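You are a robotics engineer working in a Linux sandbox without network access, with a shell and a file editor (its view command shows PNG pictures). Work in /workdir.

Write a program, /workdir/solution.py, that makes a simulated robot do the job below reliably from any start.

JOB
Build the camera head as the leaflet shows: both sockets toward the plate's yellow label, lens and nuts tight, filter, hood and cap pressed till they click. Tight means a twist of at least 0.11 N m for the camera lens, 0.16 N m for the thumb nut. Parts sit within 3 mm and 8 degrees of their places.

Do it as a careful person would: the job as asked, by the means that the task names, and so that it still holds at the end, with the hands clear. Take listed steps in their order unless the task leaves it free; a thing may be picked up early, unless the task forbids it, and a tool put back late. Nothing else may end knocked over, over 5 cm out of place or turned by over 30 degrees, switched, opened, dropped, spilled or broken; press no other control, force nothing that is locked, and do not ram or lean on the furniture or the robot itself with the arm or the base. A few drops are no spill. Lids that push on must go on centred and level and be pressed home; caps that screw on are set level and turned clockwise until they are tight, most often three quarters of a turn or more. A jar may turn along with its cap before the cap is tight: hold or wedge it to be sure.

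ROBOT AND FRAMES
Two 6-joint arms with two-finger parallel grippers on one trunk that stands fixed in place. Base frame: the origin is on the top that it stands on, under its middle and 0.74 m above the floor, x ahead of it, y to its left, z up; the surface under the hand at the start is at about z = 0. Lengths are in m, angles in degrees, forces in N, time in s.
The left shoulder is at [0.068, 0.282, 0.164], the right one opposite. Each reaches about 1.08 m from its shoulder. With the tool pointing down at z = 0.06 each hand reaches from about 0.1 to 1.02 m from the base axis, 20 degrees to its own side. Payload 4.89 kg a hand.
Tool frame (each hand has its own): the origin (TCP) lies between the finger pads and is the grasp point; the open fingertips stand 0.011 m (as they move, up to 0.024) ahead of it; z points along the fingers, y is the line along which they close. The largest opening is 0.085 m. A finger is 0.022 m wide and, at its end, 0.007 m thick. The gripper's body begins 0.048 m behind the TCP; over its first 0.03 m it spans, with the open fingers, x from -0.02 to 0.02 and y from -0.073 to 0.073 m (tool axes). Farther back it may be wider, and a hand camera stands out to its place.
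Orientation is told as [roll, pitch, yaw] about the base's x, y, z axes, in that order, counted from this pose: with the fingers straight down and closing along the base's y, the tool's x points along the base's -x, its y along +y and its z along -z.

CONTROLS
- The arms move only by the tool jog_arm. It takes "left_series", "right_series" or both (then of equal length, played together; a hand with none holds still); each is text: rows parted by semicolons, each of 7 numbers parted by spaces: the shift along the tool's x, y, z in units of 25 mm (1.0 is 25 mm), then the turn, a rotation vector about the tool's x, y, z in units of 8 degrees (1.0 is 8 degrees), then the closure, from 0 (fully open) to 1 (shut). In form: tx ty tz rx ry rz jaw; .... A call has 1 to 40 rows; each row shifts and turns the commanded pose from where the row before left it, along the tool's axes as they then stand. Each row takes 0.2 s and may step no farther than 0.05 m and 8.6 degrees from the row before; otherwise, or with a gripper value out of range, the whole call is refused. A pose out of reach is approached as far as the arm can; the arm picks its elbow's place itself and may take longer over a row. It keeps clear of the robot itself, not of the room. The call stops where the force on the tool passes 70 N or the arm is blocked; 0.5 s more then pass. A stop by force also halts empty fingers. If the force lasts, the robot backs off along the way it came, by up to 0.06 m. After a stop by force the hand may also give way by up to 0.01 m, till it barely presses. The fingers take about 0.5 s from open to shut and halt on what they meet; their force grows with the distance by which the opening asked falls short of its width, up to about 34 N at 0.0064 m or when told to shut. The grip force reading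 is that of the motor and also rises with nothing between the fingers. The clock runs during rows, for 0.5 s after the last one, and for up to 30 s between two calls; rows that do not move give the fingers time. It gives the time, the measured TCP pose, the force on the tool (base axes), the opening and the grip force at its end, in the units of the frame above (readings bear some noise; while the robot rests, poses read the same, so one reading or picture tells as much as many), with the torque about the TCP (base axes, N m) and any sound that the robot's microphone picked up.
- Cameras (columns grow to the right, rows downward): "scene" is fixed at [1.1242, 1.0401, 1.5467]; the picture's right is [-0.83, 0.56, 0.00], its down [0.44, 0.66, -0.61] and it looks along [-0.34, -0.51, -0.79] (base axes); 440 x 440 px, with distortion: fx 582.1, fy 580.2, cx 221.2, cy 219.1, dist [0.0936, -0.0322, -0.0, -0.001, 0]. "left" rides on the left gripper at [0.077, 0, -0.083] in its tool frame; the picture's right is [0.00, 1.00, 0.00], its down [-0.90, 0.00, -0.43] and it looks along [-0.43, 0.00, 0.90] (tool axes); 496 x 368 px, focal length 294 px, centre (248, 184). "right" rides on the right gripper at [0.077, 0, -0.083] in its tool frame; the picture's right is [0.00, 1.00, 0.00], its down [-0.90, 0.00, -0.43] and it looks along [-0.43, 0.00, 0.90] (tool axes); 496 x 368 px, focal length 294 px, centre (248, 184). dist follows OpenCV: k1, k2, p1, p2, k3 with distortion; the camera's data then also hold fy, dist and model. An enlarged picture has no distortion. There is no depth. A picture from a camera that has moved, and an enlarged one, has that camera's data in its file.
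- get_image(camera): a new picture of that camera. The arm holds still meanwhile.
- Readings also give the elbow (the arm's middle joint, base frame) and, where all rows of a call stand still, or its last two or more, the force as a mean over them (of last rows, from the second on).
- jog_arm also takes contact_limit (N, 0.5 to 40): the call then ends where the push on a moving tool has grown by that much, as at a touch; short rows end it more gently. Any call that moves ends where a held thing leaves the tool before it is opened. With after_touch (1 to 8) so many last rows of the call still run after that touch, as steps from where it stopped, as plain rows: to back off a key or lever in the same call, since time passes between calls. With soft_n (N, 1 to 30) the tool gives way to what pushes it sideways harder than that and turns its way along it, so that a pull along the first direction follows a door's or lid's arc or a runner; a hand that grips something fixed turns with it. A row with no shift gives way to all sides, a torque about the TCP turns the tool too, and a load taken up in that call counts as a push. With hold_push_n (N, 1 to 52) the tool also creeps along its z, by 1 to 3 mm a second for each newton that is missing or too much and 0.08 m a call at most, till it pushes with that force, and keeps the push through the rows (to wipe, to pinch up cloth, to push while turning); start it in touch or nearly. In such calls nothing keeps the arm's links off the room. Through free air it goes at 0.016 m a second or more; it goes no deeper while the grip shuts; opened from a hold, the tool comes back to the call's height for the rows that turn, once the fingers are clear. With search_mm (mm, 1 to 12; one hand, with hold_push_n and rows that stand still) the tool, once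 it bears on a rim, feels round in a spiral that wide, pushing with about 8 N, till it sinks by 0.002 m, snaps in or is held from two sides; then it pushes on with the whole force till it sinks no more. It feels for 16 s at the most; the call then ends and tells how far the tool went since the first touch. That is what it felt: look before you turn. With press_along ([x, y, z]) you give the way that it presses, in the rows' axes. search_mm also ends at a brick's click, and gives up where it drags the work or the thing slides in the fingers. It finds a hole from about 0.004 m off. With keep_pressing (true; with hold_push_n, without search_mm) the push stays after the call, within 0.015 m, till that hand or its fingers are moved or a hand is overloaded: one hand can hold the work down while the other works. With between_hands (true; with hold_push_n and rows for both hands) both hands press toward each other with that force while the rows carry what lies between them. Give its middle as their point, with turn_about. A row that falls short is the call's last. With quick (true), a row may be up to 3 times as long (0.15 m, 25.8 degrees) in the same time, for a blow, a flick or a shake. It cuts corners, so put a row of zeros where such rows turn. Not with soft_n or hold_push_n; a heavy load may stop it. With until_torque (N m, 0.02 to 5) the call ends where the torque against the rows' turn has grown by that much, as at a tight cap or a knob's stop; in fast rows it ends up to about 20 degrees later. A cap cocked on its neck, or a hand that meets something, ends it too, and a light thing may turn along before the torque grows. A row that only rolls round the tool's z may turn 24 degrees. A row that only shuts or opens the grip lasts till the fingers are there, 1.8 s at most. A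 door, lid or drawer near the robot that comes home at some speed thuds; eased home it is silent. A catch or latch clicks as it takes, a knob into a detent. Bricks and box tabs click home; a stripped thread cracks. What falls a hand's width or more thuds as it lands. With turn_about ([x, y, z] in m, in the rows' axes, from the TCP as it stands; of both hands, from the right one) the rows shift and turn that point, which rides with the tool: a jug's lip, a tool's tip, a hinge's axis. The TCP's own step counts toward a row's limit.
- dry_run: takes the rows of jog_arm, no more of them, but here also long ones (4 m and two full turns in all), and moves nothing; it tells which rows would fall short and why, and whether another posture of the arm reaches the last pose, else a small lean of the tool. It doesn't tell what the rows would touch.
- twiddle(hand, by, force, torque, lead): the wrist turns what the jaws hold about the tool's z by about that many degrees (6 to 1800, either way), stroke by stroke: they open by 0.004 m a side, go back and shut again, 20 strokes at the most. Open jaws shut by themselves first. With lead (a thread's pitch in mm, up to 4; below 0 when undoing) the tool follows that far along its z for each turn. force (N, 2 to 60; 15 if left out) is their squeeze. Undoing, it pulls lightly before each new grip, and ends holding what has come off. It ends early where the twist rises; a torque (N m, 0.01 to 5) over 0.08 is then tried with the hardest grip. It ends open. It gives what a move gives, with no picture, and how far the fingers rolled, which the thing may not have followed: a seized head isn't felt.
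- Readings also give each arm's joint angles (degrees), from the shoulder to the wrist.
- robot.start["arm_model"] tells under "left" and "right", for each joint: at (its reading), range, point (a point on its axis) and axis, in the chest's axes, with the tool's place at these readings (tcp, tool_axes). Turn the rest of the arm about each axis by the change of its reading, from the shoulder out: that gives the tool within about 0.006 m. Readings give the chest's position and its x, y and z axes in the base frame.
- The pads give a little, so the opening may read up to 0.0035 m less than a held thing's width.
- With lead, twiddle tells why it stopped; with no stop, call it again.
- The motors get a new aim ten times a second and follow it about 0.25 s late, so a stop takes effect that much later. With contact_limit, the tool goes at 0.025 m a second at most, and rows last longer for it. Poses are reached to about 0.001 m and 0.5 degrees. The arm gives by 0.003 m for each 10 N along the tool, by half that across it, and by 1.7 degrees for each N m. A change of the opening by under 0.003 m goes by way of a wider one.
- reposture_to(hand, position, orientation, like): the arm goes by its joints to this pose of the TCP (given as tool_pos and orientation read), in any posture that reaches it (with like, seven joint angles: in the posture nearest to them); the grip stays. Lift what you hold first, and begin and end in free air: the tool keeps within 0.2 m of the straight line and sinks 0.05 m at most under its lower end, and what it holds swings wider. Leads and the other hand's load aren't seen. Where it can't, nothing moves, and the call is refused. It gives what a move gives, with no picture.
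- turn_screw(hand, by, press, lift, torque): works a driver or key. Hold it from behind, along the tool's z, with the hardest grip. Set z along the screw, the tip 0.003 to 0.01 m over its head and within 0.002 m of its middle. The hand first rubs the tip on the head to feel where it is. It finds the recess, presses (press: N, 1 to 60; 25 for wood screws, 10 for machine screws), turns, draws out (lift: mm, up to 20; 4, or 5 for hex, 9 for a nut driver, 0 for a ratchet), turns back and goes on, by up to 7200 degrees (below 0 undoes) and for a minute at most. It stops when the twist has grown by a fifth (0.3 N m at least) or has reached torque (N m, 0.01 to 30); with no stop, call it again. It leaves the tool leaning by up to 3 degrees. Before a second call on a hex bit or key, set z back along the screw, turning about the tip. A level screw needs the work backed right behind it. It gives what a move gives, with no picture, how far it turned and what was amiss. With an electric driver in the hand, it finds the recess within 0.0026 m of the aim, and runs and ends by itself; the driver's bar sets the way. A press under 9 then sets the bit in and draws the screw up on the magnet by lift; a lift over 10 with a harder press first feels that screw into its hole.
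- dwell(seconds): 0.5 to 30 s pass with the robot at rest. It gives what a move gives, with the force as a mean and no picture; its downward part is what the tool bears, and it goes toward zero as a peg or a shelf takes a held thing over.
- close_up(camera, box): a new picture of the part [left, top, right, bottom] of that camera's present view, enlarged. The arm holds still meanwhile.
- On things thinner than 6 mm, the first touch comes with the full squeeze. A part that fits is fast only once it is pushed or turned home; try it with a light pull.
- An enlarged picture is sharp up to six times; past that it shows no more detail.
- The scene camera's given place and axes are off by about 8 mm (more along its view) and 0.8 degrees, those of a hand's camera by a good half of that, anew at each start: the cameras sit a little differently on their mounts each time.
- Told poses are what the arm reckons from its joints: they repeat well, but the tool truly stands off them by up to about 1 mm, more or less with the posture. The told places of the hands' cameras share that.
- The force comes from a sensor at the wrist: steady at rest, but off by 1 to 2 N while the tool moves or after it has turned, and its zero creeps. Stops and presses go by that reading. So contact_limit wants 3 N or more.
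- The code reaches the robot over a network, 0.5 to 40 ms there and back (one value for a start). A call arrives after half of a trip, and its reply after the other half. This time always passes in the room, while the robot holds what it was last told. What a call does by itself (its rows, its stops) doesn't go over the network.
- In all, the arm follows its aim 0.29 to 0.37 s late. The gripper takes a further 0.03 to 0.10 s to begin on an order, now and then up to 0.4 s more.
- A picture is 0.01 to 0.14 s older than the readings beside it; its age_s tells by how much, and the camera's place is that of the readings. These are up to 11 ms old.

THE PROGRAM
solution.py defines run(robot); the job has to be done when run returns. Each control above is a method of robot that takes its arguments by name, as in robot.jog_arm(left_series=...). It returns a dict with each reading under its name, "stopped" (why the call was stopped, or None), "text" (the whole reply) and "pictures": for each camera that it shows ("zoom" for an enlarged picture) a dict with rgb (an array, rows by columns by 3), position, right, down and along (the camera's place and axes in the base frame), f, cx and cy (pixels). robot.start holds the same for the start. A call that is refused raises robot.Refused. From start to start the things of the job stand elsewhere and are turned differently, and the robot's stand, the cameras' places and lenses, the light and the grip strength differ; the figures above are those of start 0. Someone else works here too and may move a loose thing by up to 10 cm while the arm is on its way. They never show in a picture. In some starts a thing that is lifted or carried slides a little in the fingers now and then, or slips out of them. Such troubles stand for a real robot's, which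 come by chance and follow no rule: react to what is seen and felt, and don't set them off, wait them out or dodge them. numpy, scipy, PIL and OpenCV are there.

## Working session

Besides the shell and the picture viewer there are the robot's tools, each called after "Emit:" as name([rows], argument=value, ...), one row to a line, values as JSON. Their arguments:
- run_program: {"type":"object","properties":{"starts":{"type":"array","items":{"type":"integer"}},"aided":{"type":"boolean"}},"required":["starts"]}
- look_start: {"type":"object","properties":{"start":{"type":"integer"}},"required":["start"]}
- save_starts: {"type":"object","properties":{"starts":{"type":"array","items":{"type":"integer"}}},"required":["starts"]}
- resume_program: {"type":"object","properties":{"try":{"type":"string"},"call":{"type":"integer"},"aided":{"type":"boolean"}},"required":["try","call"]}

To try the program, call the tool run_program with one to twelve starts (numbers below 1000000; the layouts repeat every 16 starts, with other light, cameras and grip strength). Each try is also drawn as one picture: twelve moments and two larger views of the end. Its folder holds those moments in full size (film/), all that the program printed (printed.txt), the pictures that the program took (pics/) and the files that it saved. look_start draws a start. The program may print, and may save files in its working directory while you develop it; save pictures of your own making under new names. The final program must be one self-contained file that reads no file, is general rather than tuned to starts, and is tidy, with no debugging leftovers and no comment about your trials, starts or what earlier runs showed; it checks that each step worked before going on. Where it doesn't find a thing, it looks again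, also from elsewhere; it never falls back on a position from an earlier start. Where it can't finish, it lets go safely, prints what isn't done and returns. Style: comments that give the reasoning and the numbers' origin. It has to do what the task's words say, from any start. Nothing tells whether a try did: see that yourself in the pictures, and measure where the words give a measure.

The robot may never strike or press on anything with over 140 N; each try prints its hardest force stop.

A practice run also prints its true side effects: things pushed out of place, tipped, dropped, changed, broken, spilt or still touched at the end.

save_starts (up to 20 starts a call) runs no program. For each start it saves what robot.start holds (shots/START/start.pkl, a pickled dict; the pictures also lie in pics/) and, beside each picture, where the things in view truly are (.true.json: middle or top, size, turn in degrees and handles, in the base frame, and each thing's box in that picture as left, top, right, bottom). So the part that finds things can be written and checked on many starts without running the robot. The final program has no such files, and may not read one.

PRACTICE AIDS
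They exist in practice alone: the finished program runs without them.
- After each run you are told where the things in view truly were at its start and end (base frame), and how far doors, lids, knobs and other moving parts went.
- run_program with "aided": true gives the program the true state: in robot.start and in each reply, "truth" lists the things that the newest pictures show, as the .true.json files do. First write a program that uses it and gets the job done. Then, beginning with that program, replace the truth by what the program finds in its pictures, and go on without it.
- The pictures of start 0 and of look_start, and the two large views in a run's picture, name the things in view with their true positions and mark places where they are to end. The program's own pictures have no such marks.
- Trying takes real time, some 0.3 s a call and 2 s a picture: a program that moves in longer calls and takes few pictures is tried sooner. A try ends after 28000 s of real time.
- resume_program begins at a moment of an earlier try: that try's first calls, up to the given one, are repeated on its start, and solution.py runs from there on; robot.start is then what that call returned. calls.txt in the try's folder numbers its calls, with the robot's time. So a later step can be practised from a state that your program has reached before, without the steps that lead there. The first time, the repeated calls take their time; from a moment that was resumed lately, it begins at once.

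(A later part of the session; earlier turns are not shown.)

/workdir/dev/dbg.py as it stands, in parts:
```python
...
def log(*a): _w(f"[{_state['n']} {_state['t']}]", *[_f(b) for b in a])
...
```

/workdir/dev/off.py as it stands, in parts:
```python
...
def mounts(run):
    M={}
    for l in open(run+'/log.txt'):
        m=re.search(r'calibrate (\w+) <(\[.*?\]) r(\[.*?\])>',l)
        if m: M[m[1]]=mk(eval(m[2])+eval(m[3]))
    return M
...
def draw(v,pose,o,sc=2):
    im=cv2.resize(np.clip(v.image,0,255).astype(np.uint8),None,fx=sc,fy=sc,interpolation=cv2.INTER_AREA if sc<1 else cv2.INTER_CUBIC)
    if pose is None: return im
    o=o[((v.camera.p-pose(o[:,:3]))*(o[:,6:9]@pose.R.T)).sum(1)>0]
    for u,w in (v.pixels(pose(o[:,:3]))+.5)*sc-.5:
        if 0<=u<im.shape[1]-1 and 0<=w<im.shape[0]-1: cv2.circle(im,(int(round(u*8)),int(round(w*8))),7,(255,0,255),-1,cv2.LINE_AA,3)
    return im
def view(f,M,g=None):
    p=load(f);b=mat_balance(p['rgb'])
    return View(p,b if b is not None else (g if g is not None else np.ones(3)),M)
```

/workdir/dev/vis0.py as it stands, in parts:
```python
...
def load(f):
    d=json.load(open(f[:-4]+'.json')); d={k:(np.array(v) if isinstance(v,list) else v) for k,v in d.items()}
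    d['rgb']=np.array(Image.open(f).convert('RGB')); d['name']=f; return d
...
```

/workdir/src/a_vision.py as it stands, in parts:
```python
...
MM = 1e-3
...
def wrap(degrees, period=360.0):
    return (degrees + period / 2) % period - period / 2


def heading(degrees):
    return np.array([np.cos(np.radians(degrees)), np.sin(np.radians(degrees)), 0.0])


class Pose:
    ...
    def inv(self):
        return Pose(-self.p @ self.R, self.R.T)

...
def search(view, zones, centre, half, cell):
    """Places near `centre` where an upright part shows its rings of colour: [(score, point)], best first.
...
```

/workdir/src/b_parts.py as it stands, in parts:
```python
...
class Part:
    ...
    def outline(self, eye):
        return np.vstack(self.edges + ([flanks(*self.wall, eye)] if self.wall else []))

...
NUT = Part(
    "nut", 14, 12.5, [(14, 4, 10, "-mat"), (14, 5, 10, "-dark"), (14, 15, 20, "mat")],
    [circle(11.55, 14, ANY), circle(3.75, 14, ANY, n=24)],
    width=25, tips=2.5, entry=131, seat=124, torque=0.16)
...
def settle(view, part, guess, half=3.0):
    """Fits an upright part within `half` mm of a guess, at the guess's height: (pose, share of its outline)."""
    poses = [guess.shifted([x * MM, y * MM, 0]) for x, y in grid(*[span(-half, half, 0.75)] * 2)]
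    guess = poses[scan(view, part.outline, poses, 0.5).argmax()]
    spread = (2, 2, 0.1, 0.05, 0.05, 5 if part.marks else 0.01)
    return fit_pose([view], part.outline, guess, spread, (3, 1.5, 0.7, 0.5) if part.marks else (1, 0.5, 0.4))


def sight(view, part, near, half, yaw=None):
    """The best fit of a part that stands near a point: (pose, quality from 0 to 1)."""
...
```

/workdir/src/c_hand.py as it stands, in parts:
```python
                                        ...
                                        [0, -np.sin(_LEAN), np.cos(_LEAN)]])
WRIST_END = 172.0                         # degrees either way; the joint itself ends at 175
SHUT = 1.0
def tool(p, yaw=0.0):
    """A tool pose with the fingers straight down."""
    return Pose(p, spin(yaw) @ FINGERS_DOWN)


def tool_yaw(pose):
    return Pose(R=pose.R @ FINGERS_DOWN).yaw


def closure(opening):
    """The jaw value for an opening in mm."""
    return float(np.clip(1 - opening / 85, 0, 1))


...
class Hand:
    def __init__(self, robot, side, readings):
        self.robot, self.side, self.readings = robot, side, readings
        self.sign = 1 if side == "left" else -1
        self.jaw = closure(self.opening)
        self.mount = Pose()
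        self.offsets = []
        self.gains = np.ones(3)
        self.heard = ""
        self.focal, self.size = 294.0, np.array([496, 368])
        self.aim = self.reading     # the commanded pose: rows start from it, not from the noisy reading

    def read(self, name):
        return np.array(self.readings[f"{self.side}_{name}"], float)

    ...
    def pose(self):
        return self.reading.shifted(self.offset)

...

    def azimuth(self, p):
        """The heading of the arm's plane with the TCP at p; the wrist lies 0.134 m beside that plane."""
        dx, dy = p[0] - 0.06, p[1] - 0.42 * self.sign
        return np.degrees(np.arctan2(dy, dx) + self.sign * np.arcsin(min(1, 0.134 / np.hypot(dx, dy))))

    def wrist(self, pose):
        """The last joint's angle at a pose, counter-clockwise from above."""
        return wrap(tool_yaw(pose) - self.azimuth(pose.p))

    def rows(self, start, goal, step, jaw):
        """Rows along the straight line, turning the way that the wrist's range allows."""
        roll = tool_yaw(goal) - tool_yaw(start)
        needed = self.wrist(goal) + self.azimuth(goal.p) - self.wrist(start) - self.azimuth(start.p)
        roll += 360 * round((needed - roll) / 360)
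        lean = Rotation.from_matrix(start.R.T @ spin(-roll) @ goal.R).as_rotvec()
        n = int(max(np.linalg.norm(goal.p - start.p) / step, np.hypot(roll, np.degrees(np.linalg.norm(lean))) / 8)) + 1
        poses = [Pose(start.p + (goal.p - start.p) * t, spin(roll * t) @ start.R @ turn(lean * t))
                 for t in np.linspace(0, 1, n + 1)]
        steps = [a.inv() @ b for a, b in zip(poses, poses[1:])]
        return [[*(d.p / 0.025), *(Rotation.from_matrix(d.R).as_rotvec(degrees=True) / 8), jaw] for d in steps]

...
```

```bash
cd /workdir && cat src/f_job.py
```

```text
# ---------------------------------------------------------------- the job

SURE = 0.6                # quality of a sighting: true parts reach 0.7 or more, look-alikes about 0.5
TOUCH = 5.0               # N: clear of the sensor's 2 N, and half of what pushes a part through the fingers
PITCH = 1.0               # mm a turn, of both threads
TRAVEL = 0.2              # m: at this height the empty fingers pass 30 mm over the finished head
# The leaflet stands between the robot and the parts; the hands keep ahead of it where they can.
LEAFLET = [(270, y, 20, 300) for y in range(-150, 401, 25)]


class Setback(Exception):
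    """A step went wrong in a way that another try may mend."""


@dataclass(eq=False)
class Thing:
    part: Part
    pose: Pose = None     # None while its place is unknown
    fitted: bool = False


class Job:
    def __init__(self, robot):
        readings = dict(robot.start)
        self.left, self.right = Hand(robot, "left", readings), Hand(robot, "right", readings)
        self.plate = Thing(PLATE)
        self.things = [Thing(part) for part, _ in STEPS]
        self.done = 0
        self.surveyor = None                             # the hand that measured the plate last
        self.load = self.held = self.carrier = None      # the thing in a hand, its pose there, that hand

    # ------------------------------------------------------------ getting about

    def other(self, hand):
        return self.right if hand is self.left else self.left

    def posts(self, but=None):
        """All that stands on the table, as upright cylinders (x, y, radius, top; mm)."""
        plate = self.plate.pose
        posts = [(*plate(at)[:2] / MM, radius, top) for places, radius, top in
                 (([MIDDLE], 80, 14), (CUPS, 12, 32), (STUDS, 3, 131)) for at in places]
        posts += [(*t.pose.p[:2] / MM, t.part.radius, t.pose.p[2] / MM + t.part.height)
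                  for t in self.things if t.pose is not None and t is not but and t is not self.load]
        return np.array(posts + LEAFLET)

    def travel(self, hand, goal, jaw=None):
        """Up, across and down; a load's foot passes 20 mm over the studs and the hood."""
        level = TRAVEL
        if hand is self.carrier:
            level = max(131, self.load.part.entry) * MM + 0.02 + self.held.p[2]
        here = hand.pose
        path = [pose.shifted(UP * max(0, level - pose.p[2])) for pose in (here, goal)]
        stopped = hand.move(*path, goal, step=0.03, jaw=jaw)
        self.check_load()
        if stopped:
            raise Setback(f"the {hand.side} arm was stopped: {stopped}")
        hand.mend_aim()

    def park(self, hand):
        """Out of the other arm's way, where the camera overlooks this hand's half of the mat and the plate."""
        rest = vantage(0.49, 0.1 + 0.33 * hand.sign, 0.5)
        if np.linalg.norm(hand.pose.p - rest.p) > 0.01:
            self.travel(hand, rest, jaw=0)

    def use(self, hand):
        self.park(self.other(hand))
        return hand

    def check_load(self):
        if self.load and self.carrier.opening < self.load.part.width - 4:
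            thing = self.load
            thing.pose = self.load = self.held = self.carrier = None
            raise Setback(f"the {thing.part.name} slipped out of the fingers")

    # ------------------------------------------------------------ finding things

    def is_free(self, part, place):
        return all(np.linalg.norm((t.pose.p - place)[:2]) / MM > 0.7 * t.part.radius + part.radius
                   for t in [self.plate, *self.things] if t.pose is not None and t is not self.load)

    def spot(self, hand, things):
        """Seeks those of the things whose place is unknown in a wide picture, and proves each in a close one."""
        view = hand.look()
        for part in sorted({t.part for t in things}, key=lambda part: -part.radius):
            lost = [t for t in things if t.part is part and t.pose is None]
            under = view.camera.p * [1, 1, 0] + part.stand * MM * UP
            around = np.array([(part.radius + 25) * MM * heading(a) for a in range(0, 360, 10)])
            tries = len(lost) + 1
            for score, place in search(view, part.zones, under, (0.25, 0.4), max(1, part.radius / 25) * MM) if lost else []:
                if not lost or not tries or score < 0.55:
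                    break
                if self.is_free(part, place) and view.sample("mat", place * [1, 1, 0] + around).mean() > 0.35:
                    tries -= 1
                    pose, quality = sight(hand.look_at(part, upright(place), 40), part, place, 0.015)
                    log("spot", part.name, score, pose, quality)
                    if quality > SURE:
                        lost.pop(0).pose = pose

    def find(self, thing):
        """Looks from place after place until the thing is found."""
        for x, aside, z in ((0.49, 0.33, 0.5), (0.42, 0.15, 0.42), (0.58, 0.3, 0.4), (0.4, 0.42, 0.42)):
            for hand in (self.right, self.left):
                if thing.pose is not None:
                    return
                self.travel(self.use(hand), vantage(x, 0.1 + aside * hand.sign, z), jaw=0)
                self.spot(hand, [thing])
        if thing.pose is None:
            raise Setback(f"the {thing.part.name} is nowhere to be seen")

    def prepare(self):
        for hand in (self.left, self.right):
            for _ in range(3):
                self.find(self.plate)
                self.travel(self.use(hand), tool(self.plate.pose.p + [0, 0.07 * hand.sign, TRAVEL]), jaw=0)
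                self.plate.pose = calibrate(hand, self.plate.pose)
                if self.plate.pose is not None:
                    break
            else:
                raise Setback(f"the {hand.side} camera's pictures do not agree on the plate")
        for hand in (self.right, self.left):
            self.park(hand)
            self.spot(hand, self.things)

    def view_plate(self, hand):
        """Measures the plate from beside the label, where no fitted part hides it."""
        plate = self.plate.pose
        yaw = plate.yaw - 90 * hand.sign
        self.travel(hand, tool(plate([0.06, 0, TRAVEL + 0.02]), yaw), jaw=0)
        view = hand.look_at(PLATE, plate, 10)
        pose, share = settle(view, PLATE, plate, 4.5)
        log("plate", pose, share)
        if share < 0.4:
            self.plate.pose = None
            raise Setback("the plate is not where it was")
        self.move_plate(upright(pose.p * [1, 1, 0], pose.yaw))
        self.surveyor = hand

    def move_plate(self, pose):
        change = pose @ self.plate.pose.inv()
        for thing in [self.plate] + [t for t in self.things if t.fitted]:
            thing.pose = change @ thing.pose

    def watch_plate(self, hand):
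        """The resting hand checks that nobody has moved the plate while `hand` was on its way."""
        view = self.other(hand).look_at(PLATE, self.plate.pose, 10)
        pose, share = settle(view, PLATE, self.plate.pose)
        log("watch", pose, share)
        if share < 0.25 or np.linalg.norm(pose.p - self.plate.pose.p) > 3 * MM:
            raise Setback("the plate is not where it was")

    # ------------------------------------------------------------ picking up and putting down

    def ease(self, hand, pose, opening, posts):
        """How good a tool pose is: clearance counts up to 12 mm, then the shorter turn of the wrist."""
        if abs(hand.wrist(pose)) > WRIST_END - 5:
            return -np.inf
        return min(12, clearance(pose, opening, posts)) - abs(hand.wrist(pose) - hand.wrist(hand.pose)) / 200

    def seats(self, part, spot):
        """The poses in which a part may sit: any turn if it is round, else as its symmetry allows."""
        return [self.plate.pose @ upright(spot + part.seat * MM * UP, yaw)
                for yaw in np.arange(0, 360, part.period if part.marks else 5)]

    def fetch(self, thing, spot):
        part = thing.part
        hand = self.use(self.left if thing.pose.p[1] > self.plate.pose.p[1] else self.right)
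        if hand is not self.surveyor:       # the two arms' frames differ by up to 1 mm, more than some seats allow
            self.view_plate(hand)
        opening, posts = part.width + GAP, self.posts(but=thing)

        def merit(grip):
            ease = self.ease(hand, thing.pose @ grip, opening, posts)
            if part.marks:      # its turn in the fingers decides how the hand must stand over the plate
                ease += max(self.ease(hand, seat @ grip, opening, posts) for seat in self.seats(part, spot))
            return ease

        grip = max(grips(part), key=merit)
        log("fetch", part.name, thing.pose, "yaw", tool_yaw(thing.pose @ grip), "clear", clearance(thing.pose @ grip, opening, posts))
        self.travel(hand, (thing.pose @ grip).shifted(0.06 * UP), jaw=closure(opening))
        view, known, thing.pose = hand.look_at(part, thing.pose), thing.pose, None
        pose, quality = sight(view, part, known.p, 0.01, known.yaw if part.by_wall else None)
        log("sight", pose, quality)
        if quality < SURE:
            raise Setback(f"the {part.name} is not where it was")
        if abs(wrap(pose.yaw - known.yaw)) > 10:
            thing.pose = pose
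            return self.fetch(thing, spot)
        goal = pose @ grip
        hand.move(goal.shifted((part.height - part.tips + 12) * MM * UP), step=0.02)
        if hand.move(goal, step=0.004, contact_limit=TOUCH):
            raise Setback(f"the fingers met something over the {part.name}")
        hand.still(2, jaw=SHUT)
        pose, share = settle(hand.look_at(part, pose), part, pose)
        log("gripped", pose, share)
        if abs(hand.opening - part.width) > 3 or share < 0.3:
            hand.still(jaw=closure(opening))
            raise Setback(f"the {part.name} did not come between the fingers")
        thing.pose = pose
        self.load, self.held, self.carrier = thing, hand.pose.inv() @ pose, hand
        return hand

    def look_at_load(self):
        self.check_load()
        held = measure_hold(self.carrier, self.load.part, self.held)
        if held is None:
            raise Setback(f"the {self.load.part.name} lies askew in the fingers")
        self.held = held

    def foot(self):
        """The height of the load's foot, in mm."""
        return (self.carrier.pose @ self.held).p[2] / MM

    def let_go(self):
        # Inside the ring light there is room for only 5 mm before the finger meets the filter.
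        hand, part = self.carrier, self.load.part
        self.load = self.held = self.carrier = None
        hand.still(jaw=closure(part.width + (4 if part.by_wall else GAP)))

    def rise(self, hand):
        hand.move(hand.pose.shifted(max(0.02, TRAVEL - hand.pose.p[2]) * UP), step=0.02)

    def put_back(self):
        """Sets the load down level where it came from."""
        hand, thing = self.carrier, self.load
        yaw = thing.pose.yaw if thing.part.marks else (hand.pose @ self.held).yaw
        goal = upright(thing.pose.p, yaw) @ self.held.inv()
        self.travel(hand, goal.shifted(0.02 * UP))
        hand.move(goal.shifted(-0.005 * UP), step=0.002, contact_limit=TOUCH)
        self.let_go()
        self.rise(hand)

    # ------------------------------------------------------------ fitting

    def insert(self, hand, spot):
        """Brings the load onto its seat, or onto the start of its thread or catch. Returns the seat."""
        part = self.load.part
        posts = self.posts()
        posts = posts[np.linalg.norm(posts[:, :2] - self.plate.pose(spot)[:2] / MM, axis=1) > 5]

        def merit(seat):
            pose = seat @ self.held.inv()
            if part.torque:     # the first stroke must be long enough to catch the thread
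                return -abs(hand.wrist(pose) - (WRIST_END - 15))
            return self.ease(hand, pose, part.width + GAP, posts)

        seat = max(self.seats(part, spot), key=merit)
        log("insert", part.name, seat, "yaw", tool_yaw(seat @ self.held.inv()), "merit", merit(seat))

        def over(foot, aside=MIDDLE):
            return (seat @ self.held.inv()).shifted((foot - part.seat) * MM * UP + aside)

        self.travel(hand, over(max(131, part.entry) + 20))
        self.watch_plate(hand)
        hand.move(over(part.entry + 18), step=0.02)
        # Should it land on the rim, it tries the aim once more and then six places 1.2 mm round it.
        for aside in [MIDDLE, MIDDLE] + [1.2 * MM * heading(a) for a in (0, 180, 60, 240, 120, 300)]:
            self.look_at_load()
            hand.mend_aim()
            hand.move(over(part.entry + 5, aside), step=0.004)
            if self.lower(hand, over, aside):
                return seat
            hand.move(over(part.entry + 12), step=0.006)
        raise Setback(f"the {part.name} does not go onto its seat")

    def lower(self, hand, over, aside):
        part = self.load.part
        hand.heard = ""
        past_rim = max(part.seat - 2, part.entry - 8)
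        stopped = hand.move(over(past_rim, aside), step=0.002, contact_limit=TOUCH)
        self.check_load()
        log("lower", self.foot())
        if part.torque:
            self.look_at_load()
            return self.foot() < part.entry + 2
        if part.rim:
            if "snap" not in hand.heard:
                hand.move(over(part.seat - 4, aside), step=0.002, contact_limit=9)
            self.check_load()
            log("pressed", self.foot(), hand.heard)
            return "snap" in hand.heard or self.foot() < min(part.entry - 3, part.seat + 4.5)
        # Once past the rim the seat guides it; the hand yields to a sideways push by the arm's 0.15 mm a newton.
        for _ in range(4):
            if stopped:
                if self.foot() > part.seat + 1.5:
                    self.look_at_load()
                if self.foot() < part.seat + 1.5:
                    return True
                if self.foot() > part.entry - 2:
                    return False
                aside = aside + 0.15 * MM * hand.read("ft_force") * [1, 1, 0]
            if self.foot() > part.seat + 12:
                stopped = hand.move(over(part.seat + 6, aside), step=0.005, contact_limit=TOUCH + 2)
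                if stopped:
                    continue
            stopped = hand.move(over(part.seat - 2, aside), step=0.002, contact_limit=TOUCH + 2) or "at the end"
            self.check_load()
            log("lowered", self.foot())
        return self.foot() < min(part.seat + 6, part.entry - 2)

    def screw(self, hand, seat):
        """Catches the thread with one long stroke of the wrist and lets twiddle run it down and pull it tight."""
        part, start = self.load.part, hand.aim.shifted(hand.offset)
        # That stroke goes round the part's own axis, however it lies in the fingers, and presses 2 N.
        stroke = hand.wrist(start) + WRIST_END - 10
        axis = Pose(seat.p)
        hand.move(*[(axis @ upright(MIDDLE, -a) @ axis.inv() @ start).shifted(-(0.6 + PITCH * a / 360) * MM * UP)
                    for a in np.linspace(0, stroke, int(stroke / 7.8) + 2)[1:]])
        self.check_load()
        foot = min(self.foot(), part.entry - 1)
        self.let_go()
        place = seat.p + (foot - part.seat + part.tips + tip_ahead(part.width)) * MM * UP
        hand.move(tool(place, tool_yaw(hand.pose)))
        for _ in range(3):
            # A third more than asked allows for the sensor.
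            stopped = hand.call("twiddle", hand=hand.side, by=1200, force=20, torque=1.33 * part.torque, lead=PITCH)["stopped"]
            hand.jaw, hand.aim = closure(hand.opening), hand.reading
            if stopped:
                break
        if "torque asked" not in (stopped or ""):
            raise Setback(f"the {part.name} did not come tight: {stopped}")

    def press(self, hand, part, seat):
        """Presses on the part's rim with both fingertips until it clicks."""
        top = seat.p + (part.height + tip_ahead(part.rim)) * MM * UP
        pose = tool(top, tool_yaw(hand.pose))
        hand.move(pose.shifted(0.02 * UP), step=0.02)
        hand.still(jaw=closure(part.rim))
        hand.move(pose.shifted(0.008 * UP), step=0.006)
        for force in (12, 25, 38):
            hand.move(pose.shifted(-(1 + 0.3 * force) * MM * UP), step=0.002, contact_limit=force)
            log("press", force, (hand.pose.p - top) / MM, hand.heard)
            if "snap" in hand.heard:
                return
        raise Setback(f"the {part.name} did not click")

    def inspect(self, hand, thing, seat):
        """Checks by sight that the thing sits at its seat."""
        part = thing.part
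        within = self.plate.pose.inv() @ seat
        self.view_plate(hand)
        seat = self.plate.pose @ within
        view = hand.look_at(part, seat)
        poses = [seat.shifted(z * MM * UP) for z in span(-3, 20, 0.5)]
        guess = poses[scan(view, part.outline, poses, 0.5).argmax()]
        pose, share = fit_pose([view], part.outline, guess, (0.4, 0.4, 2, 0.3, 0.3, 2 if part.marks else 0.01), (1, 0.5, 0.4))
        log("inspect", part.name, (pose.p - seat.p) / MM, wrap(pose.yaw - seat.yaw), share)
        if share < 0.3 or np.linalg.norm(pose.p - seat.p) > 2.5 * MM:
            thing.pose = pose if share > 0.3 else None
            raise Setback(f"the {part.name} does not sit in its place")
        thing.pose, thing.fitted = seat, True

    def fit(self, thing, spot):
        part = thing.part
        self.find(thing)
        hand = self.fetch(thing, spot)
        seat = self.insert(hand, spot)
        if part.torque:
            self.screw(hand, seat)
        else:
            self.let_go()
        if part.rim and "snap" not in hand.heard:
            self.press(hand, part, seat)
        self.rise(hand)
        self.inspect(hand, thing, seat)

    def recover(self):
        if self.load:
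            self.put_back()
        for hand in (self.left, self.right):
            self.park(hand)
        if self.plate.pose is None:
            self.find(self.plate)

    def build(self):
        self.prepare()
        for thing, (part, spot) in zip(self.things, STEPS):
            for tries_left in range(1, -1, -1):
                try:
                    self.fit(thing, spot)
                    break
                except Setback as setback:
                    log("SETBACK", setback)
                    print(f"Step {self.done + 1}: {setback}.")
                    if not tries_left:
                        raise
                    self.recover()
            self.done += 1


def run(robot):
    job = Job(robot)
    try:
        job.build()
        print("The camera head is built.")
    except Setback as setback:
        print(f"Gave up: {setback}. Not fitted: {', '.join(part.name for part, _ in STEPS[job.done:])}.")
    job.recover()
```

```bash
cd /workdir && cat dev/off.py dev/shots.py dev/x8.py dev/mont.py; ls runs | tail -40; ls runs/022_start112 runs/022_start112/pics | head -30
```

```text
import sys,json,glob,time,re,os;sys.path.insert(0,'dev')
exec(open('src/a_vision.py').read()+open('src/b_parts.py').read()+open('src/c_hand.py').read())
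from vis0 import load,sheet
def mk(c): return Pose().nudged(np.array(c)*[MM,MM,MM,.017453,.017453,.017453])
NM={'head plate':PLATE,'inspection camera':CAMERA,'camera lens':LENS,'lens filter':FILTER,'lens hood':HOOD,'lens cap':CAP,'spacer tube':TUBE,'line laser':LASER,'thumb nut':NUT,'ring light':RING,'diffuser ring':DIFFUSER}
def mounts(run):
    M={}
    for l in open(run+'/log.txt'):
        m=re.search(r'calibrate (\w+) <(\[.*?\]) r(\[.*?\])>',l)
        if m: M[m[1]]=mk(eval(m[2])+eval(m[3]))
    return M
def foot(t):
    p=NM[t['name']];y=t['yaw']-90;c=np.array([*t['centre'][:2],p.stand*MM])
    if p is CAMERA: c-=7*MM*heading(y)
    if p is DIFFUSER: c+=9.7*MM*heading(y)
    return upright(c,y)
def draw(v,pose,o,sc=2):
    im=cv2.resize(np.clip(v.image,0,255).astype(np.uint8),None,fx=sc,fy=sc,interpolation=cv2.INTER_AREA if sc<1 else cv2.INTER_CUBIC)
    if pose is None: return im
    o=o[((v.camera.p-pose(o[:,:3]))*(o[:,6:9]@pose.R.T)).sum(1)>0]
    for u,w in (v.pixels(pose(o[:,:3]))+.5)*sc-.5:
        if 0<=u<im.shape[1]-1 and 0<=w<im.shape[0]-1: cv2.circle(im,(int(round(u*8)),int(round(w*8))),7,(255,0,255),-1,cv2.LINE_AA,3)
    return im
def view(f,M,g=None):
    p=load(f);b=mat_balance(p['rgb'])
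    return View(p,b if b is not None else (g if g is not None else np.ones(3)),M)
import sys,glob,re,os,json
def shots(run):
    """(picture file, log line) for each SHOT line: pictures are numbered in order of taking."""
    out=[]
    pics=sorted(f for f in glob.glob(run+'/pics/*.png') if not os.path.basename(f).startswith('000'))
    calls=[l.split() for l in open(run+'/calls.txt')]
    idx=[int(c[0]) for c in calls if c[-1] in('close_up','get_image')]
    m=dict(zip(idx,pics))
    for l in open(run+'/log.txt'):
        k=re.match(r'\[(\d+) \S+\] (SHOT|EVENT)',l)
        if k: out.append((k[2],m[int(k[1])],l))
    return out
if __name__=='__main__':
    print(' '.join(f for r in sys.argv[1:] for k,f,l in shots(r) if k=='SHOT'))

import json
NM={'head plate':PLATE,'inspection camera':CAMERA,'camera lens':LENS,'lens filter':FILTER,'lens hood':HOOD,'lens cap':CAP,'spacer tube':TUBE,'line laser':LASER,'thumb nut':NUT,'ring light':RING,'diffuser ring':DIFFUSER}
def run(robot):
    job = Job(robot); job.prepare()
    def truth():
        T=_state["truth"]
        return T["things"] if isinstance(T,dict) and "things" in T else T
    for k,(thing,(part,spot)) in enumerate(zip(job.things,STEPS)):
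        if thing.pose is None: print("unseen",part.name); continue
        was=thing.pose
        try:
            job.surveyor = job.left if thing.pose.p[1] > job.plate.pose.p[1] else job.right
            hand = job.fetch(thing, spot)
            seat = job.seats(part, spot)[0]
            g = (seat @ job.held.inv()).shifted((max(131, part.entry) + 20 - part.seat)*MM*UP)
            job.travel(hand, tool(g.p, tool_yaw(hand.pose)))
            job.put_back()
        except Setback as e:
            hand = job.surveyor
            at = hand.pose.p
            if job.load: job.put_back()
            job.park(hand); hand.look(); T=truth()
            if isinstance(T,dict): T=sum((v if isinstance(v,list) else v.get("things",[]) for v in T.values()),[])
            known=[t.pose.p for t in job.things if t.pose is not None and t is not thing and t.part is part]
            c=[t for t in T if NM.get(t["name"]) is part and all(np.linalg.norm(np.array(t["centre"][:2])-p[:2])>.012 for p in known)]
            print(k, e, "from", (was.p/MM).round(), "hand", (at/MM).round(), [(t["centre"],t["size"]) for t in c])
            log("EVENT", part.name, json.dumps(T))
            if c:
                p=np.array(c[0]["centre"])
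                for yaw in (0,90*-hand.sign):
                    job.travel(hand, tool([p[0],p[1],0.17 if np.linalg.norm(p[:2]-job.plate.pose.p[:2])>.17 else .2],yaw).shifted(spin(yaw)@[0.05,0,0]), jaw=0)
                    hand.look(p, max(90,2*part.radius+50,part.height+50)); log("SHOT", part.name, json.dumps(c[0]))
                thing.pose=upright(p*[1,1,0])
import sys,glob
from PIL import Image, ImageDraw
cols=int(sys.argv[1]); sc=float(sys.argv[2])
fs=sys.argv[3:]
ims=[Image.open(f).convert('RGB') for f in fs]
ims=[i.resize((int(i.width*sc),int(i.height*sc)),Image.LANCZOS) for i in ims]
w=max(i.width for i in ims);h=max(i.height for i in ims)
W=Image.new('RGB',(w*cols,h*((len(ims)+cols-1)//cols)))
d=ImageDraw.Draw(W)
for k,i in enumerate(ims):
    W.paste(i,((k%cols)*w,(k//cols)*h)); d.text(((k%cols)*w+3,(k//cols)*h+3),fs[k].split('/')[-1][:-4],fill=(255,255,0))
W.save('/workdir/dev/m.png')
007_start14
008_start14
009_start14
010_start14
011_start14
012_start0
012_start12
012_start3
012_start5
012_start6
012_start9
013_start5
014_start0
014_start12
014_start6
014_start9
015_start2
015_start5
016_start5
017_start5
018_start5
019_start0
019_start2
020_start0
020_start3
020_start6
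020_start9
021_start3
022_start101
022_start102
022_start103
022_start104
022_start105
022_start106
022_start107
022_start108
022_start109
022_start110
022_start111
022_start112
runs/022_start112:
calls.txt
film
film.png
log.txt
pics
printed.txt
solution.py

runs/022_start112/pics:
000_left.json
000_left.png
000_right.json
000_right.png
000_scene.json
000_scene.png
004_right.json
004_right.png
005_zoom.json
005_zoom.png
008_zoom.json
008_zoom.png
011_zoom.json
011_zoom.png
014_zoom.json
014_zoom.png
016_zoom.json
016_zoom.png
021_zoom.json
021_zoom.png
```

View /workdir/start0/pics/000_scene.png

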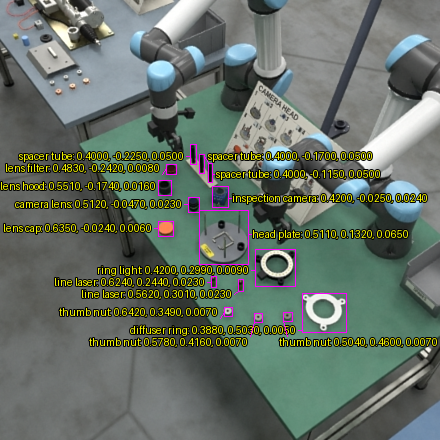

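```bash
cd /workdir && for r in runs/022_start1*; do echo == $r; cat $r/printed.txt | cut -c1-260; done; python3 dev/mont.py 4 0.7 $(python3 dev/shots.py runs/022_start111 runs/022_start112 runs/022_start103 runs/022_start104)
```

```text
== runs/022_start101
== runs/022_start102
13 the hood slipped out of the fingers from [ 642. -220.   -0.] hand [ 620. -153.  192.] [([0.63, -0.218, 0.016], [0.043, 0.043, 0.032])]
14 the cap slipped out of the fingers from [592. -88.  -0.] hand [568. -17. 186.] [([0.551, -0.102, 0.006], [0.051, 0.051, 0.012])]
== runs/022_start103
8 the ring light slipped out of the fingers from [488. 253.  -0.] hand [464. 216.  55.] [([0.488, 0.251, 0.009], [0.128, 0.146, 0.018])]
10 the nut did not come between the fingers from [648. 309.   0.] hand [647. 308.  27.] [([0.656, 0.361, 0.007], [0.025, 0.025, 0.014])]
12 the nut slipped out of the fingers from [607. 508.   0.] hand [568. 219. 178.] [([0.561, 0.107, 0.021], [0.025, 0.025, 0.014])]
== runs/022_start104
2 the filter slipped out of the fingers from [ 535. -277.   -0.] hand [ 529. -230.  178.] [([0.533, -0.244, 0.008], [0.039, 0.039, 0.016])]
11 the nut is not where it was from [624. 408.   0.] hand [624. 410.  86.] [([0.625, 0.407, 0.007], [0.025, 0.025, 0.014])]
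== runs/022_start105
11 the nut is not where it was from [611. 430.   0.] hand [611. 431.  87.] [([0.612, 0.43, 0.007], [0.025, 0.025, 0.014])]
== runs/022_start106
9 the diffuser slipped out of the fingers from [512. 501.  -0.] hand [487. 468.  48.] [([0.503, 0.503, 0.005], [0.128, 0.126, 0.009])]
11 the nut did not come between the fingers from [624. 505.   0.] hand [626. 504.  26.] [([0.62, 0.593, 0.007], [0.025, 0.025, 0.014])]
== runs/022_start107
== runs/022_start108
== runs/022_start109
== runs/022_start110
9 the diffuser slipped out of the fingers from [417. 511.   0.] hand [467. 489. 176.] [([0.439, 0.517, 0.005], [0.128, 0.126, 0.009])]
== runs/022_start111
1 the lens slipped out of the fingers from [529. -51.  -0.] hand [505.  10. 203.] [([0.566, -0.055, 0.018], [0.036, 0.036, 0.045])]
8 the ring light slipped out of the fingers from [450. 302.   0.] hand [426. 253. 187.] [([0.465, 0.177, 0.033], [0.128, 0.146, 0.018])]
== runs/022_start112
2 the filter slipped out of the fingers from [ 483. -242.    0.] hand [ 487. -229.  177.] [([0.475, -0.195, 0.008], [0.039, 0.039, 0.016])]
6 the spacer slipped out of the fingers from [ 400. -170.    8.] hand [427.   2. 236.] [([0.367, 0.106, 0.008], [0.016, 0.016, 0.083])]
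10 the nut slipped out of the fingers from [641. 349.   0.] hand [644. 348. 122.] [([0.64, 0.316, 0.007], [0.025, 0.025, 0.014])]
```

View /workdir/dev/m.png

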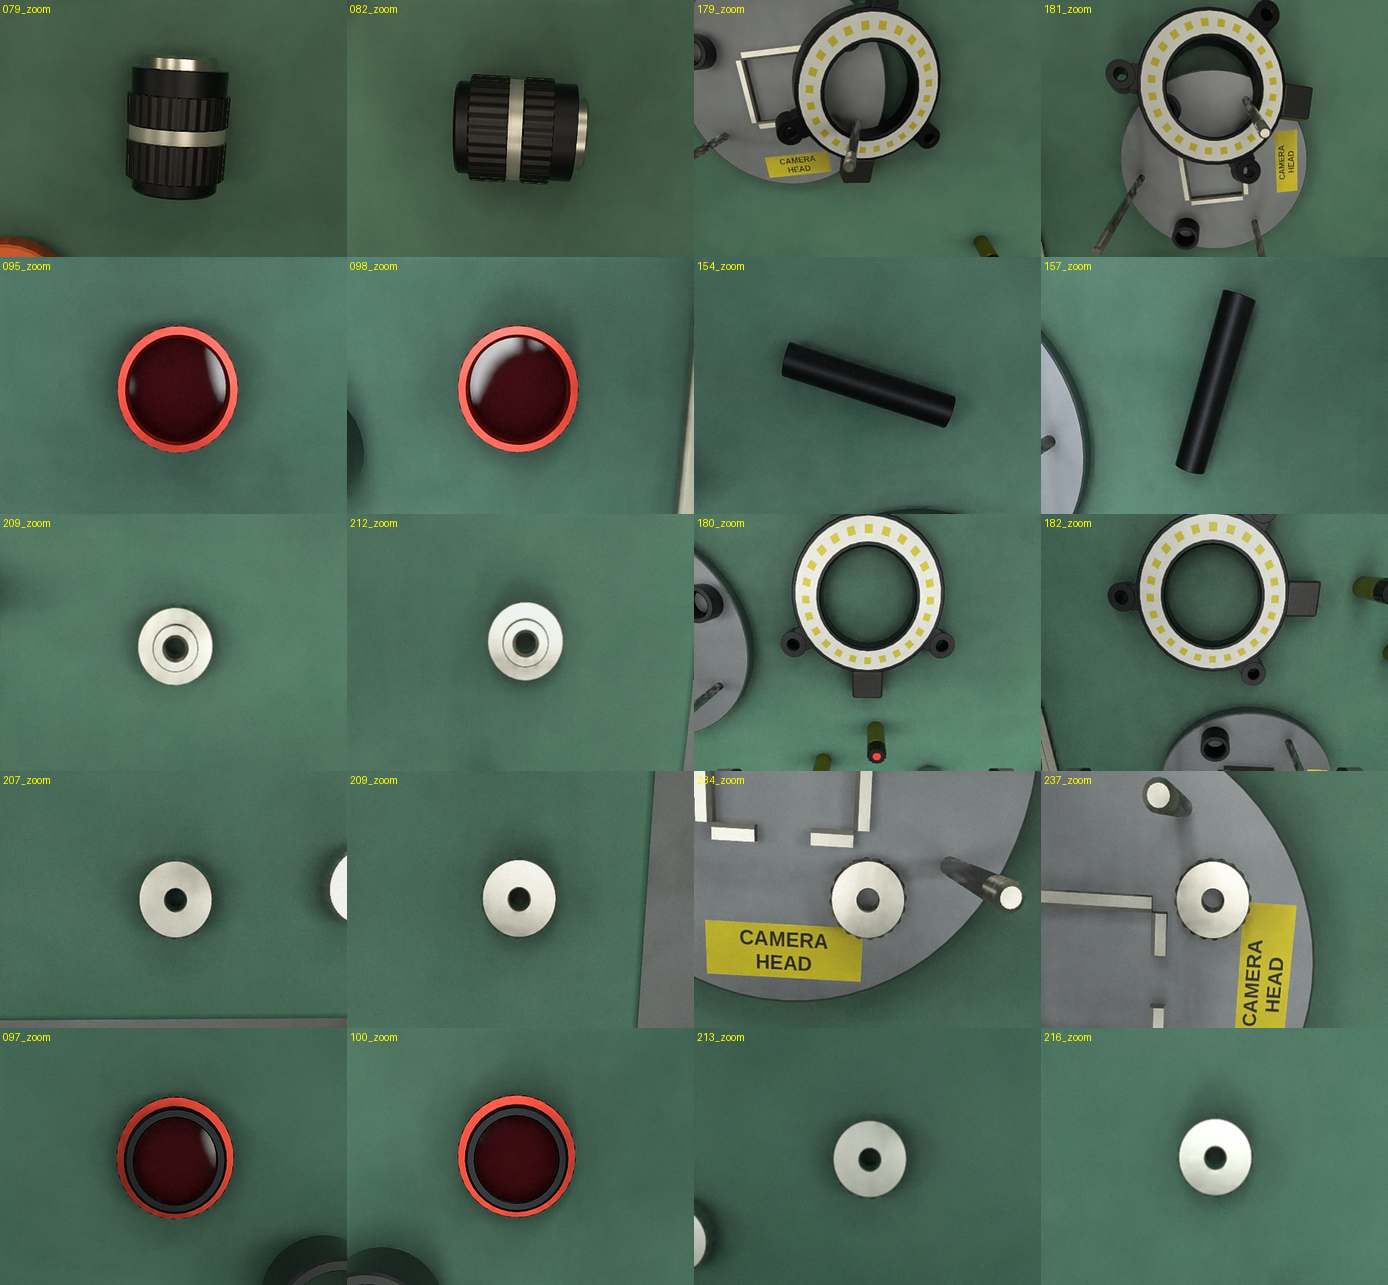

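```bash
cd /workdir && grep -h "SHOT" runs/022_start111/log.txt runs/022_start112/log.txt | awk 'NR%2' | cut -c1-420; python3 - <<'E'
import pickle,glob,numpy as np
s=pickle.load(open(sorted(glob.glob('shots/*/start.pkl'))[0],'rb'))
print(s.keys())
for side in('left','right'):
    m=s['arm_model'][side]
    print(side, m if not isinstance(m,dict) else '')
    if isinstance(m,dict):
        for k,v in m.items():
            if isinstance(v,list) and isinstance(v[0],dict):
                for j in v: print('  ',j)
            else: print('  ',k,v)
E
nproc; free -g | head -2
```

```text
[67 87.0] SHOT lens {"name": "camera lens", "centre": [0.566, -0.055, 0.018], "size": [0.036, 0.036, 0.045], "yaw": 86.0, "tilt": 90, "foot_top_z": [-0.006, 0.042]}
[150 251.2] SHOT ring light {"name": "ring light", "centre": [0.465, 0.177, 0.033], "size": [0.128, 0.146, 0.018], "yaw": 83.0, "tilt": 20, "foot_top_z": [-0.007, 0.072]}
[79 104.6] SHOT filter {"name": "lens filter", "centre": [0.475, -0.195, 0.008], "size": [0.039, 0.039, 0.016], "yaw": -48.0, "tilt": 180, "foot_top_z": [0.0, 0.016]}
[128 198.7] SHOT spacer {"name": "spacer tube", "centre": [0.367, 0.106, 0.008], "size": [0.016, 0.016, 0.083], "yaw": 163.0, "tilt": 90, "foot_top_z": [-0.003, 0.019]}
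[176 297.1] SHOT nut {"name": "thumb nut", "centre": [0.64, 0.316, 0.007], "size": [0.025, 0.025, 0.014], "yaw": 155.0, "tilt": 180, "foot_top_z": [0.0, 0.014]}
dict_keys(['stopped', 'text', 't', 'left_tool_pos', 'left_orientation', 'left_ft_force', 'left_torque', 'left_opening', 'left_finger_force', 'left_joint angles', 'left_elbow', 'right_tool_pos', 'right_orientation', 'right_ft_force', 'right_torque', 'right_opening', 'right_finger_force', 'right_joint angles', 'right_elbow', 'chest position', 'chest axes', 'pictures', 'arm_model'])
left 
   at [-3.09, -10.6, 0.0, 114.65, 104.14, 89.96, -3.11]
   range [[-170.0, 170.0], [-95.0, 112.0], [0.0, 0.0], [2.0, 164.0], [-66.0, 273.0], [-170.0, 170.0], [-175.0, 175.0]]
   point [[0.06, 0.42, 0.0], [0.0674, 0.2822, 0.0], [0.0674, 0.2822, 0.0], [-0.0177, 0.4088, 0.4178], [0.362, 0.4293, 0.3226], [0.3689, 0.3025, 0.3226], [0.4689, 0.3078, 0.2228]]
   axis [[0.0, 0.0, -1.0], [-0.0539, 0.9985, 0.0], [0.0, 0.0, 0.0], [-0.0539, 0.9985, 0.0], [0.0539, -0.9985, 0.0], [0.9985, 0.0539, 0.0015], [-0.0016, 0.0006, 1.0]]
   slides [False, False, False, False, False, False, False]
   tcp [0.4691, 0.3077, 0.0807]
   tool_axes [[-1.0, 0.0004, -0.0016], [0.0004, 1.0, -0.0006], [0.0016, -0.0006, -1.0]]
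right 
   at [18.84, 10.65, 0.0, 90.31, 100.97, 90.07, 18.83]
   range [[-170.0, 170.0], [-95.0, 112.0], [0.0, 0.0], [2.0, 164.0], [-66.0, 273.0], [-170.0, 170.0], [-175.0, 175.0]]
   point [[0.06, -0.42, 0.0], [0.0154, -0.2894, 0.0], [0.0154, -0.2894, 0.0], [0.132, -0.388, 0.4177], [0.4963, -0.2637, 0.3432], [0.4553, -0.1435, 0.3432], [0.55, -0.1113, 0.2432]]
   axis [[0.0, 0.0, 1.0], [-0.323, 0.9464, 0.0], [0.0, 0.0, 0.0], [-0.323, 0.9464, 0.0], [0.323, -0.9464, 0.0], [-0.9464, -0.323, -0.0002], [0.0006, -0.001, -1.0]]
   slides [False, False, False, False, False, False, False]
   tcp [0.55, -0.1115, 0.1012]
   tool_axes [[-1.0, -0.0002, -0.0006], [-0.0002, 1.0, -0.001], [0.0006, -0.001, -1.0]]
2
               total        used        free      shared  buff/cache   available
Mem:               3           0           3           0           0           3
```

```bash
cd /workdir && grep -n "sight" runs/022_start104/log.txt runs/022_start105/log.txt | tail -14 | cut -c1-150; grep -h "sight" runs/022_start1*/log.txt | awk '{print $NF}' | sort -n | head -20 | tr '\n' ' '; ls start0 start0/pics pics | head -40
```

```text
runs/022_start105/log.txt:52:[59 73.4] sight <[455.6, -189.1, -0.1] r[0.0, 0.0, 0.0]> 0.85
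runs/022_start105/log.txt:64:[70 94.5] sight <[538.9, -269.5, -0.0] r[0.0, 0.0, 0.0]> 0.92
runs/022_start105/log.txt:77:[82 120.7] sight <[582.0, 209.7, 0.0] r[0.0, 0.0, 0.0]> 0.82
runs/022_start105/log.txt:89:[93 140.2] sight <[635.5, 234.3, 0.0] r[0.0, 0.0, 0.0]> 0.83
runs/022_start105/log.txt:102:[105 166.0] sight <[400.7, -114.3, 8.0] r[0.0, 0.1, -0.0]> 0.90
runs/022_start105/log.txt:114:[116 186.3] sight <[400.5, -224.4, 8.0] r[0.0, 0.1, -0.0]> 0.90
runs/022_start105/log.txt:126:[127 206.6] sight <[400.5, -169.3, 8.0] r[0.0, 0.1, -0.0]> 0.93
runs/022_start105/log.txt:139:[139 231.1] sight <[463.6, 289.0, -0.0] r[-0.0, 0.0, 16.8]> 0.92
runs/022_start105/log.txt:151:[150 252.7] sight <[479.2, 500.5, -0.2] r[-0.0, 0.0, 11.2]> 0.90
runs/022_start105/log.txt:163:[161 276.8] sight <[624.4, 284.7, -0.0] r[0.0, 0.0, -0.0]> 0.96
runs/022_start105/log.txt:175:[172 297.5] sight <[610.8, 431.0, 0.0] r[-0.0, -0.0, -0.0]> 0.60
runs/022_start105/log.txt:184:[180 310.1] sight <[653.7, 477.3, 0.0] r[-0.0, 0.0, 0.0]> 1.00
runs/022_start105/log.txt:197:[192 338.6] sight <[646.1, -225.3, -0.1] r[0.0, -0.0, -0.0]> 0.81
runs/022_start105/log.txt:209:[203 361.8] sight <[577.3, -123.5, -0.0] r[-0.0, 0.0, -0.0]> 0.95
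0.27 0.60 0.73 0.74 0.74 0.75 0.76 0.77 0.78 0.78 0.79 0.79 0.79 0.80 0.80 0.81 0.81 0.81 0.81 0.81 pics:

start0:
pics

start0/pics:
000_left.json
000_left.png
000_right.json
000_right.png
000_scene.json
000_scene.png
```

```bash
cd /workdir && cat > dev/pic.py <<'E'
import sys,glob,os
def pic(run,n):
    pics=sorted(f for f in glob.glob(run+'/pics/*.png') if not os.path.basename(f).startswith('000'))
    calls=[l.split() for l in open(run+'/calls.txt')]
    idx=[int(c[0]) for c in calls if c[-1] in('close_up','get_image')]
    return dict(zip(idx,pics))[n]
if __name__=='__main__': print(' '.join(pic(sys.argv[1],int(n)) for n in sys.argv[2:]))
E
grep "sight" runs/022_start104/log.txt | grep " 0.27"; cat > dev/t1.py <<'E'
exec(open('dev/off.py').read())
from pic import pic
out=[]
for run,n,p in(('runs/022_start104',None,(624,408)),('runs/022_start105',172,(611,430))):
    if n is None: n=int(re.search(r'\[(\d+) \S+\] sight .* 0.27',open(run+'/log.txt').read())[1])
    v=view(pic(run,n),mounts(run)['left']);near=np.array([*p,0])*MM
    print(search(v,NUT.zones,near,.01,.5*MM)[:2]);po,q=sight(v,NUT,near,.01);print(po.p,q,settle(v,NUT,po)[1])
    out.append(draw(v,po,NUT.outline(po.inv()(v.camera.p)),1.5))
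cv2.imwrite('dev/m.png',np.hstack(out)[...,::-1])
E
python3 dev/t1.py
```

```text
[177 297.1] sight <[632.9, 409.1, 0.0] r[0.0, -0.0, -0.0]> 0.27
[(0.564359188079834, array([0.632, 0.407, 0.   ])), (0.4039924740791321, array([0.614 , 0.4175, 0.    ]))]
[6.32910965e-01 4.08864196e-01 2.72997145e-06] 0.23423973701456063 0.1527777777777778
[(0.8313371539115906, array([0.6115, 0.429 , 0.    ]))]
[6.10861457e-01 4.30721306e-01 6.62522604e-06] 0.5885494718343531 0.4305555555555556
```

View /workdir/dev/m.png

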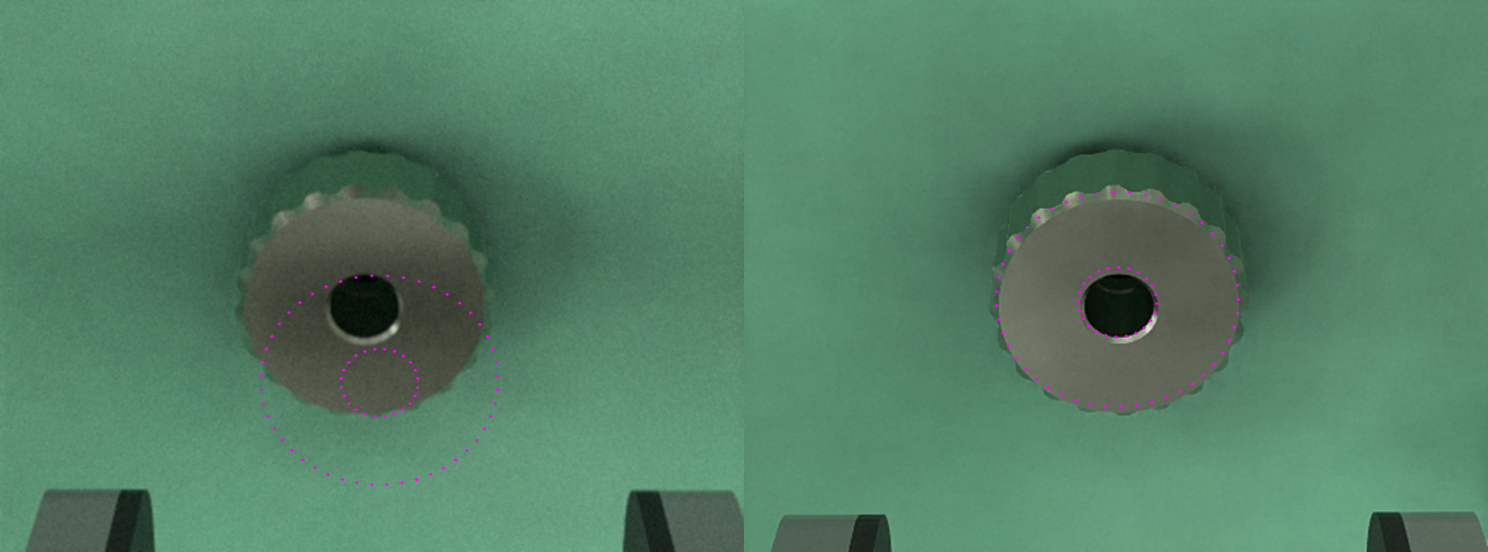

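```bash
cd /workdir && cp -r src src_v1 && python3 - <<'E'
import re
def sub(f,a,b):
    s=open(f).read(); assert s.count(a)==1,(f,a,s.count(a)); open(f,'w').write(s.replace(a,b))
sub('src/b_parts.py','''[(14, 4, 10, "-mat"), (14, 5, 10, "-dark"), (14, 15, 20, "mat")]''','''[(14, 4, 10, "-mat"), (14, 8, 11, "-mat"), (14, 15, 20, "mat")]''')
sub('src/c_hand.py','''    def azimuth(self, p):
        """The heading of the arm's plane with the TCP at p; the wrist lies 0.134 m beside that plane."""
        dx, dy = p[0] - 0.06, p[1] - 0.42 * self.sign
        return np.degrees(np.arctan2(dy, dx) + self.sign * np.arcsin(min(1, 0.134 / np.hypot(dx, dy))))

    def wrist(self, pose):
        """The last joint's angle at a pose, counter-clockwise from above."""
        return wrap(tool_yaw(pose) - self.azimuth(pose.p))
''','''    def azimuth(self, pose):
        """The heading of the arm's plane at a tool pose."""
        dx, dy, _ = pose(WRIST) - self.shoulder
        return np.degrees(np.arctan2(dy, dx) + self.sign * np.arcsin(min(1, WRIST_ASIDE / np.hypot(dx, dy))))

    def link(self, pose):
        """The direction of the link between the first two wrist joints; it shrinks toward a singular pose."""
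        return np.cross(pose.R[:, 2], heading(self.azimuth(pose) + 90))

    def wrist(self, pose):
        """The last joint's angle at a pose, counter-clockwise from above."""
        x, y, _ = self.link(pose) @ pose.R
        return np.degrees(np.arctan2(-y, -x))

    def housings(self, pose):
        """The middles of the wrist joints' housings, from the tool to the forearm's end."""
        link = self.link(pose)
        bend = pose(WRIST) - WRIST_LINK * link / np.linalg.norm(link)
        return np.array([pose(WRIST), bend, bend + self.sign * WRIST_ASIDE * heading(self.azimuth(pose) + 90)])

    def reaches(self, pose, wrist=WRIST_END - 5):
        return (abs(self.wrist(pose)) < wrist and np.linalg.norm(self.link(pose)) > 0.45
                and 0.22 < np.linalg.norm(self.housings(pose)[2] - self.shoulder) < 0.79)
''')
sub('src/c_hand.py','self.azimuth(goal.p) - self.wrist(start) - self.azimuth(start.p)','self.azimuth(goal) - self.wrist(start) - self.azimuth(start)')
sub('src/c_hand.py','''WRIST_END = 172.0 ''','''# From the arm model: the last two axes cross behind the TCP and beside the arm's plane; the arm spans 0.82 m.
WRIST, WRIST_ASIDE, WRIST_LINK = np.array([0, 0, -0.242]), 0.134, 0.1
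WRIST_END = 172.0 ''')
sub('src/c_hand.py','''        self.jaw = closure(self.opening)
        self.mount''','''        self.shoulder = np.add(readings["chest position"], readings["arm_model"][side]["point"][0])
        self.jaw = closure(self.opening)
        self.mount''')
E
python3 - <<'E'
import pickle,glob,numpy as np
s=pickle.load(open(sorted(glob.glob('/workdir/shots/*/start.pkl'))[0],'rb'))
print(type(s['arm_model']['left']), s['chest position'])
exec(open('/workdir/src/a_vision.py').read()+open('/workdir/src/b_parts.py').read()+open('/workdir/src/c_hand.py').read())
for side in('left','right'):
    h=Hand(None,side,s);print(h.azimuth(h.pose),h.wrist(h.pose),h.housings(h.pose),h.reaches(h.pose), s[side+'_joint angles'])
    for y in (30,100,-170): print(h.wrist(tool(h.pose.p,y)),end=' ')
print()
for f in glob.glob('/workdir/shots/*/start.pkl'):
    s=pickle.load(open(f,'rb'));print(s['chest position'],s['arm_model']['left']['point'][0],end=';')
E
```

```text
<class 'dict'> [0.0001, -0.0, 0.1639]
3.0678258851915534 -3.067821221552167 [[0.46857763 0.3077     0.48679963]
 [0.36872109 0.3023482  0.48662535]
 [0.36154967 0.43615616 0.48662535]] True [-3.1, -10.6, 0.0, 114.7, 104.1, 90.0, -3.1]
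26.935393384498997 96.935393384499 -173.06460661550102 18.854222837455207 -18.854249525474287 [[ 0.5498     -0.11117763  0.50729963]
 [ 0.45516563 -0.14349377  0.50735603]
 [ 0.49846926 -0.27030384  0.50735603]] True [18.8, 10.6, 0.0, 90.3, 101.0, 90.1, 18.8]
11.186451902441744 81.18645190244175 171.18645190244175 
[0.0, -0.0001, 0.1641] [0.06, 0.42, 0.0];[0.0, 0.0001, 0.1641] [0.06, 0.42, 0.0];[-0.0001, -0.0001, 0.1639] [0.06, 0.42, 0.0];[0.0001, 0.0001, 0.164] [0.06, 0.42, 0.0];[0.0, 0.0001, 0.1642] [0.06, 0.42, 0.0];[-0.0, -0.0, 0.1642] [0.06, 0.42, 0.0];[-0.0001, 0.0002, 0.1641] [0.06, 0.42, 0.0];[-0.0001, -0.0002, 0.1638] [0.06, 0.42, 0.0];[0.0001, 0.0, 0.1639] [0.06, 0.42, 0.0];[-0.0001, -0.0002, 0.1639] [0.06, 0.42, 0.0];[0.0001, -0.0, 0.1639] [0.06, 0.42, 0.0];[-0.0002, -0.0, 0.1641] [0.06, 0.42, 0.0];[0.0, -0.0001, 0.1639] [0.06, 0.42, 0.0];[0.0001, 0.0001, 0.1639] [0.06, 0.42, 0.0];[-0.0001, -0.0001, 0.1641] [0.06, 0.42, 0.0];[0.0, -0.0, 0.164] [0.06, 0.42, 0.0];
```

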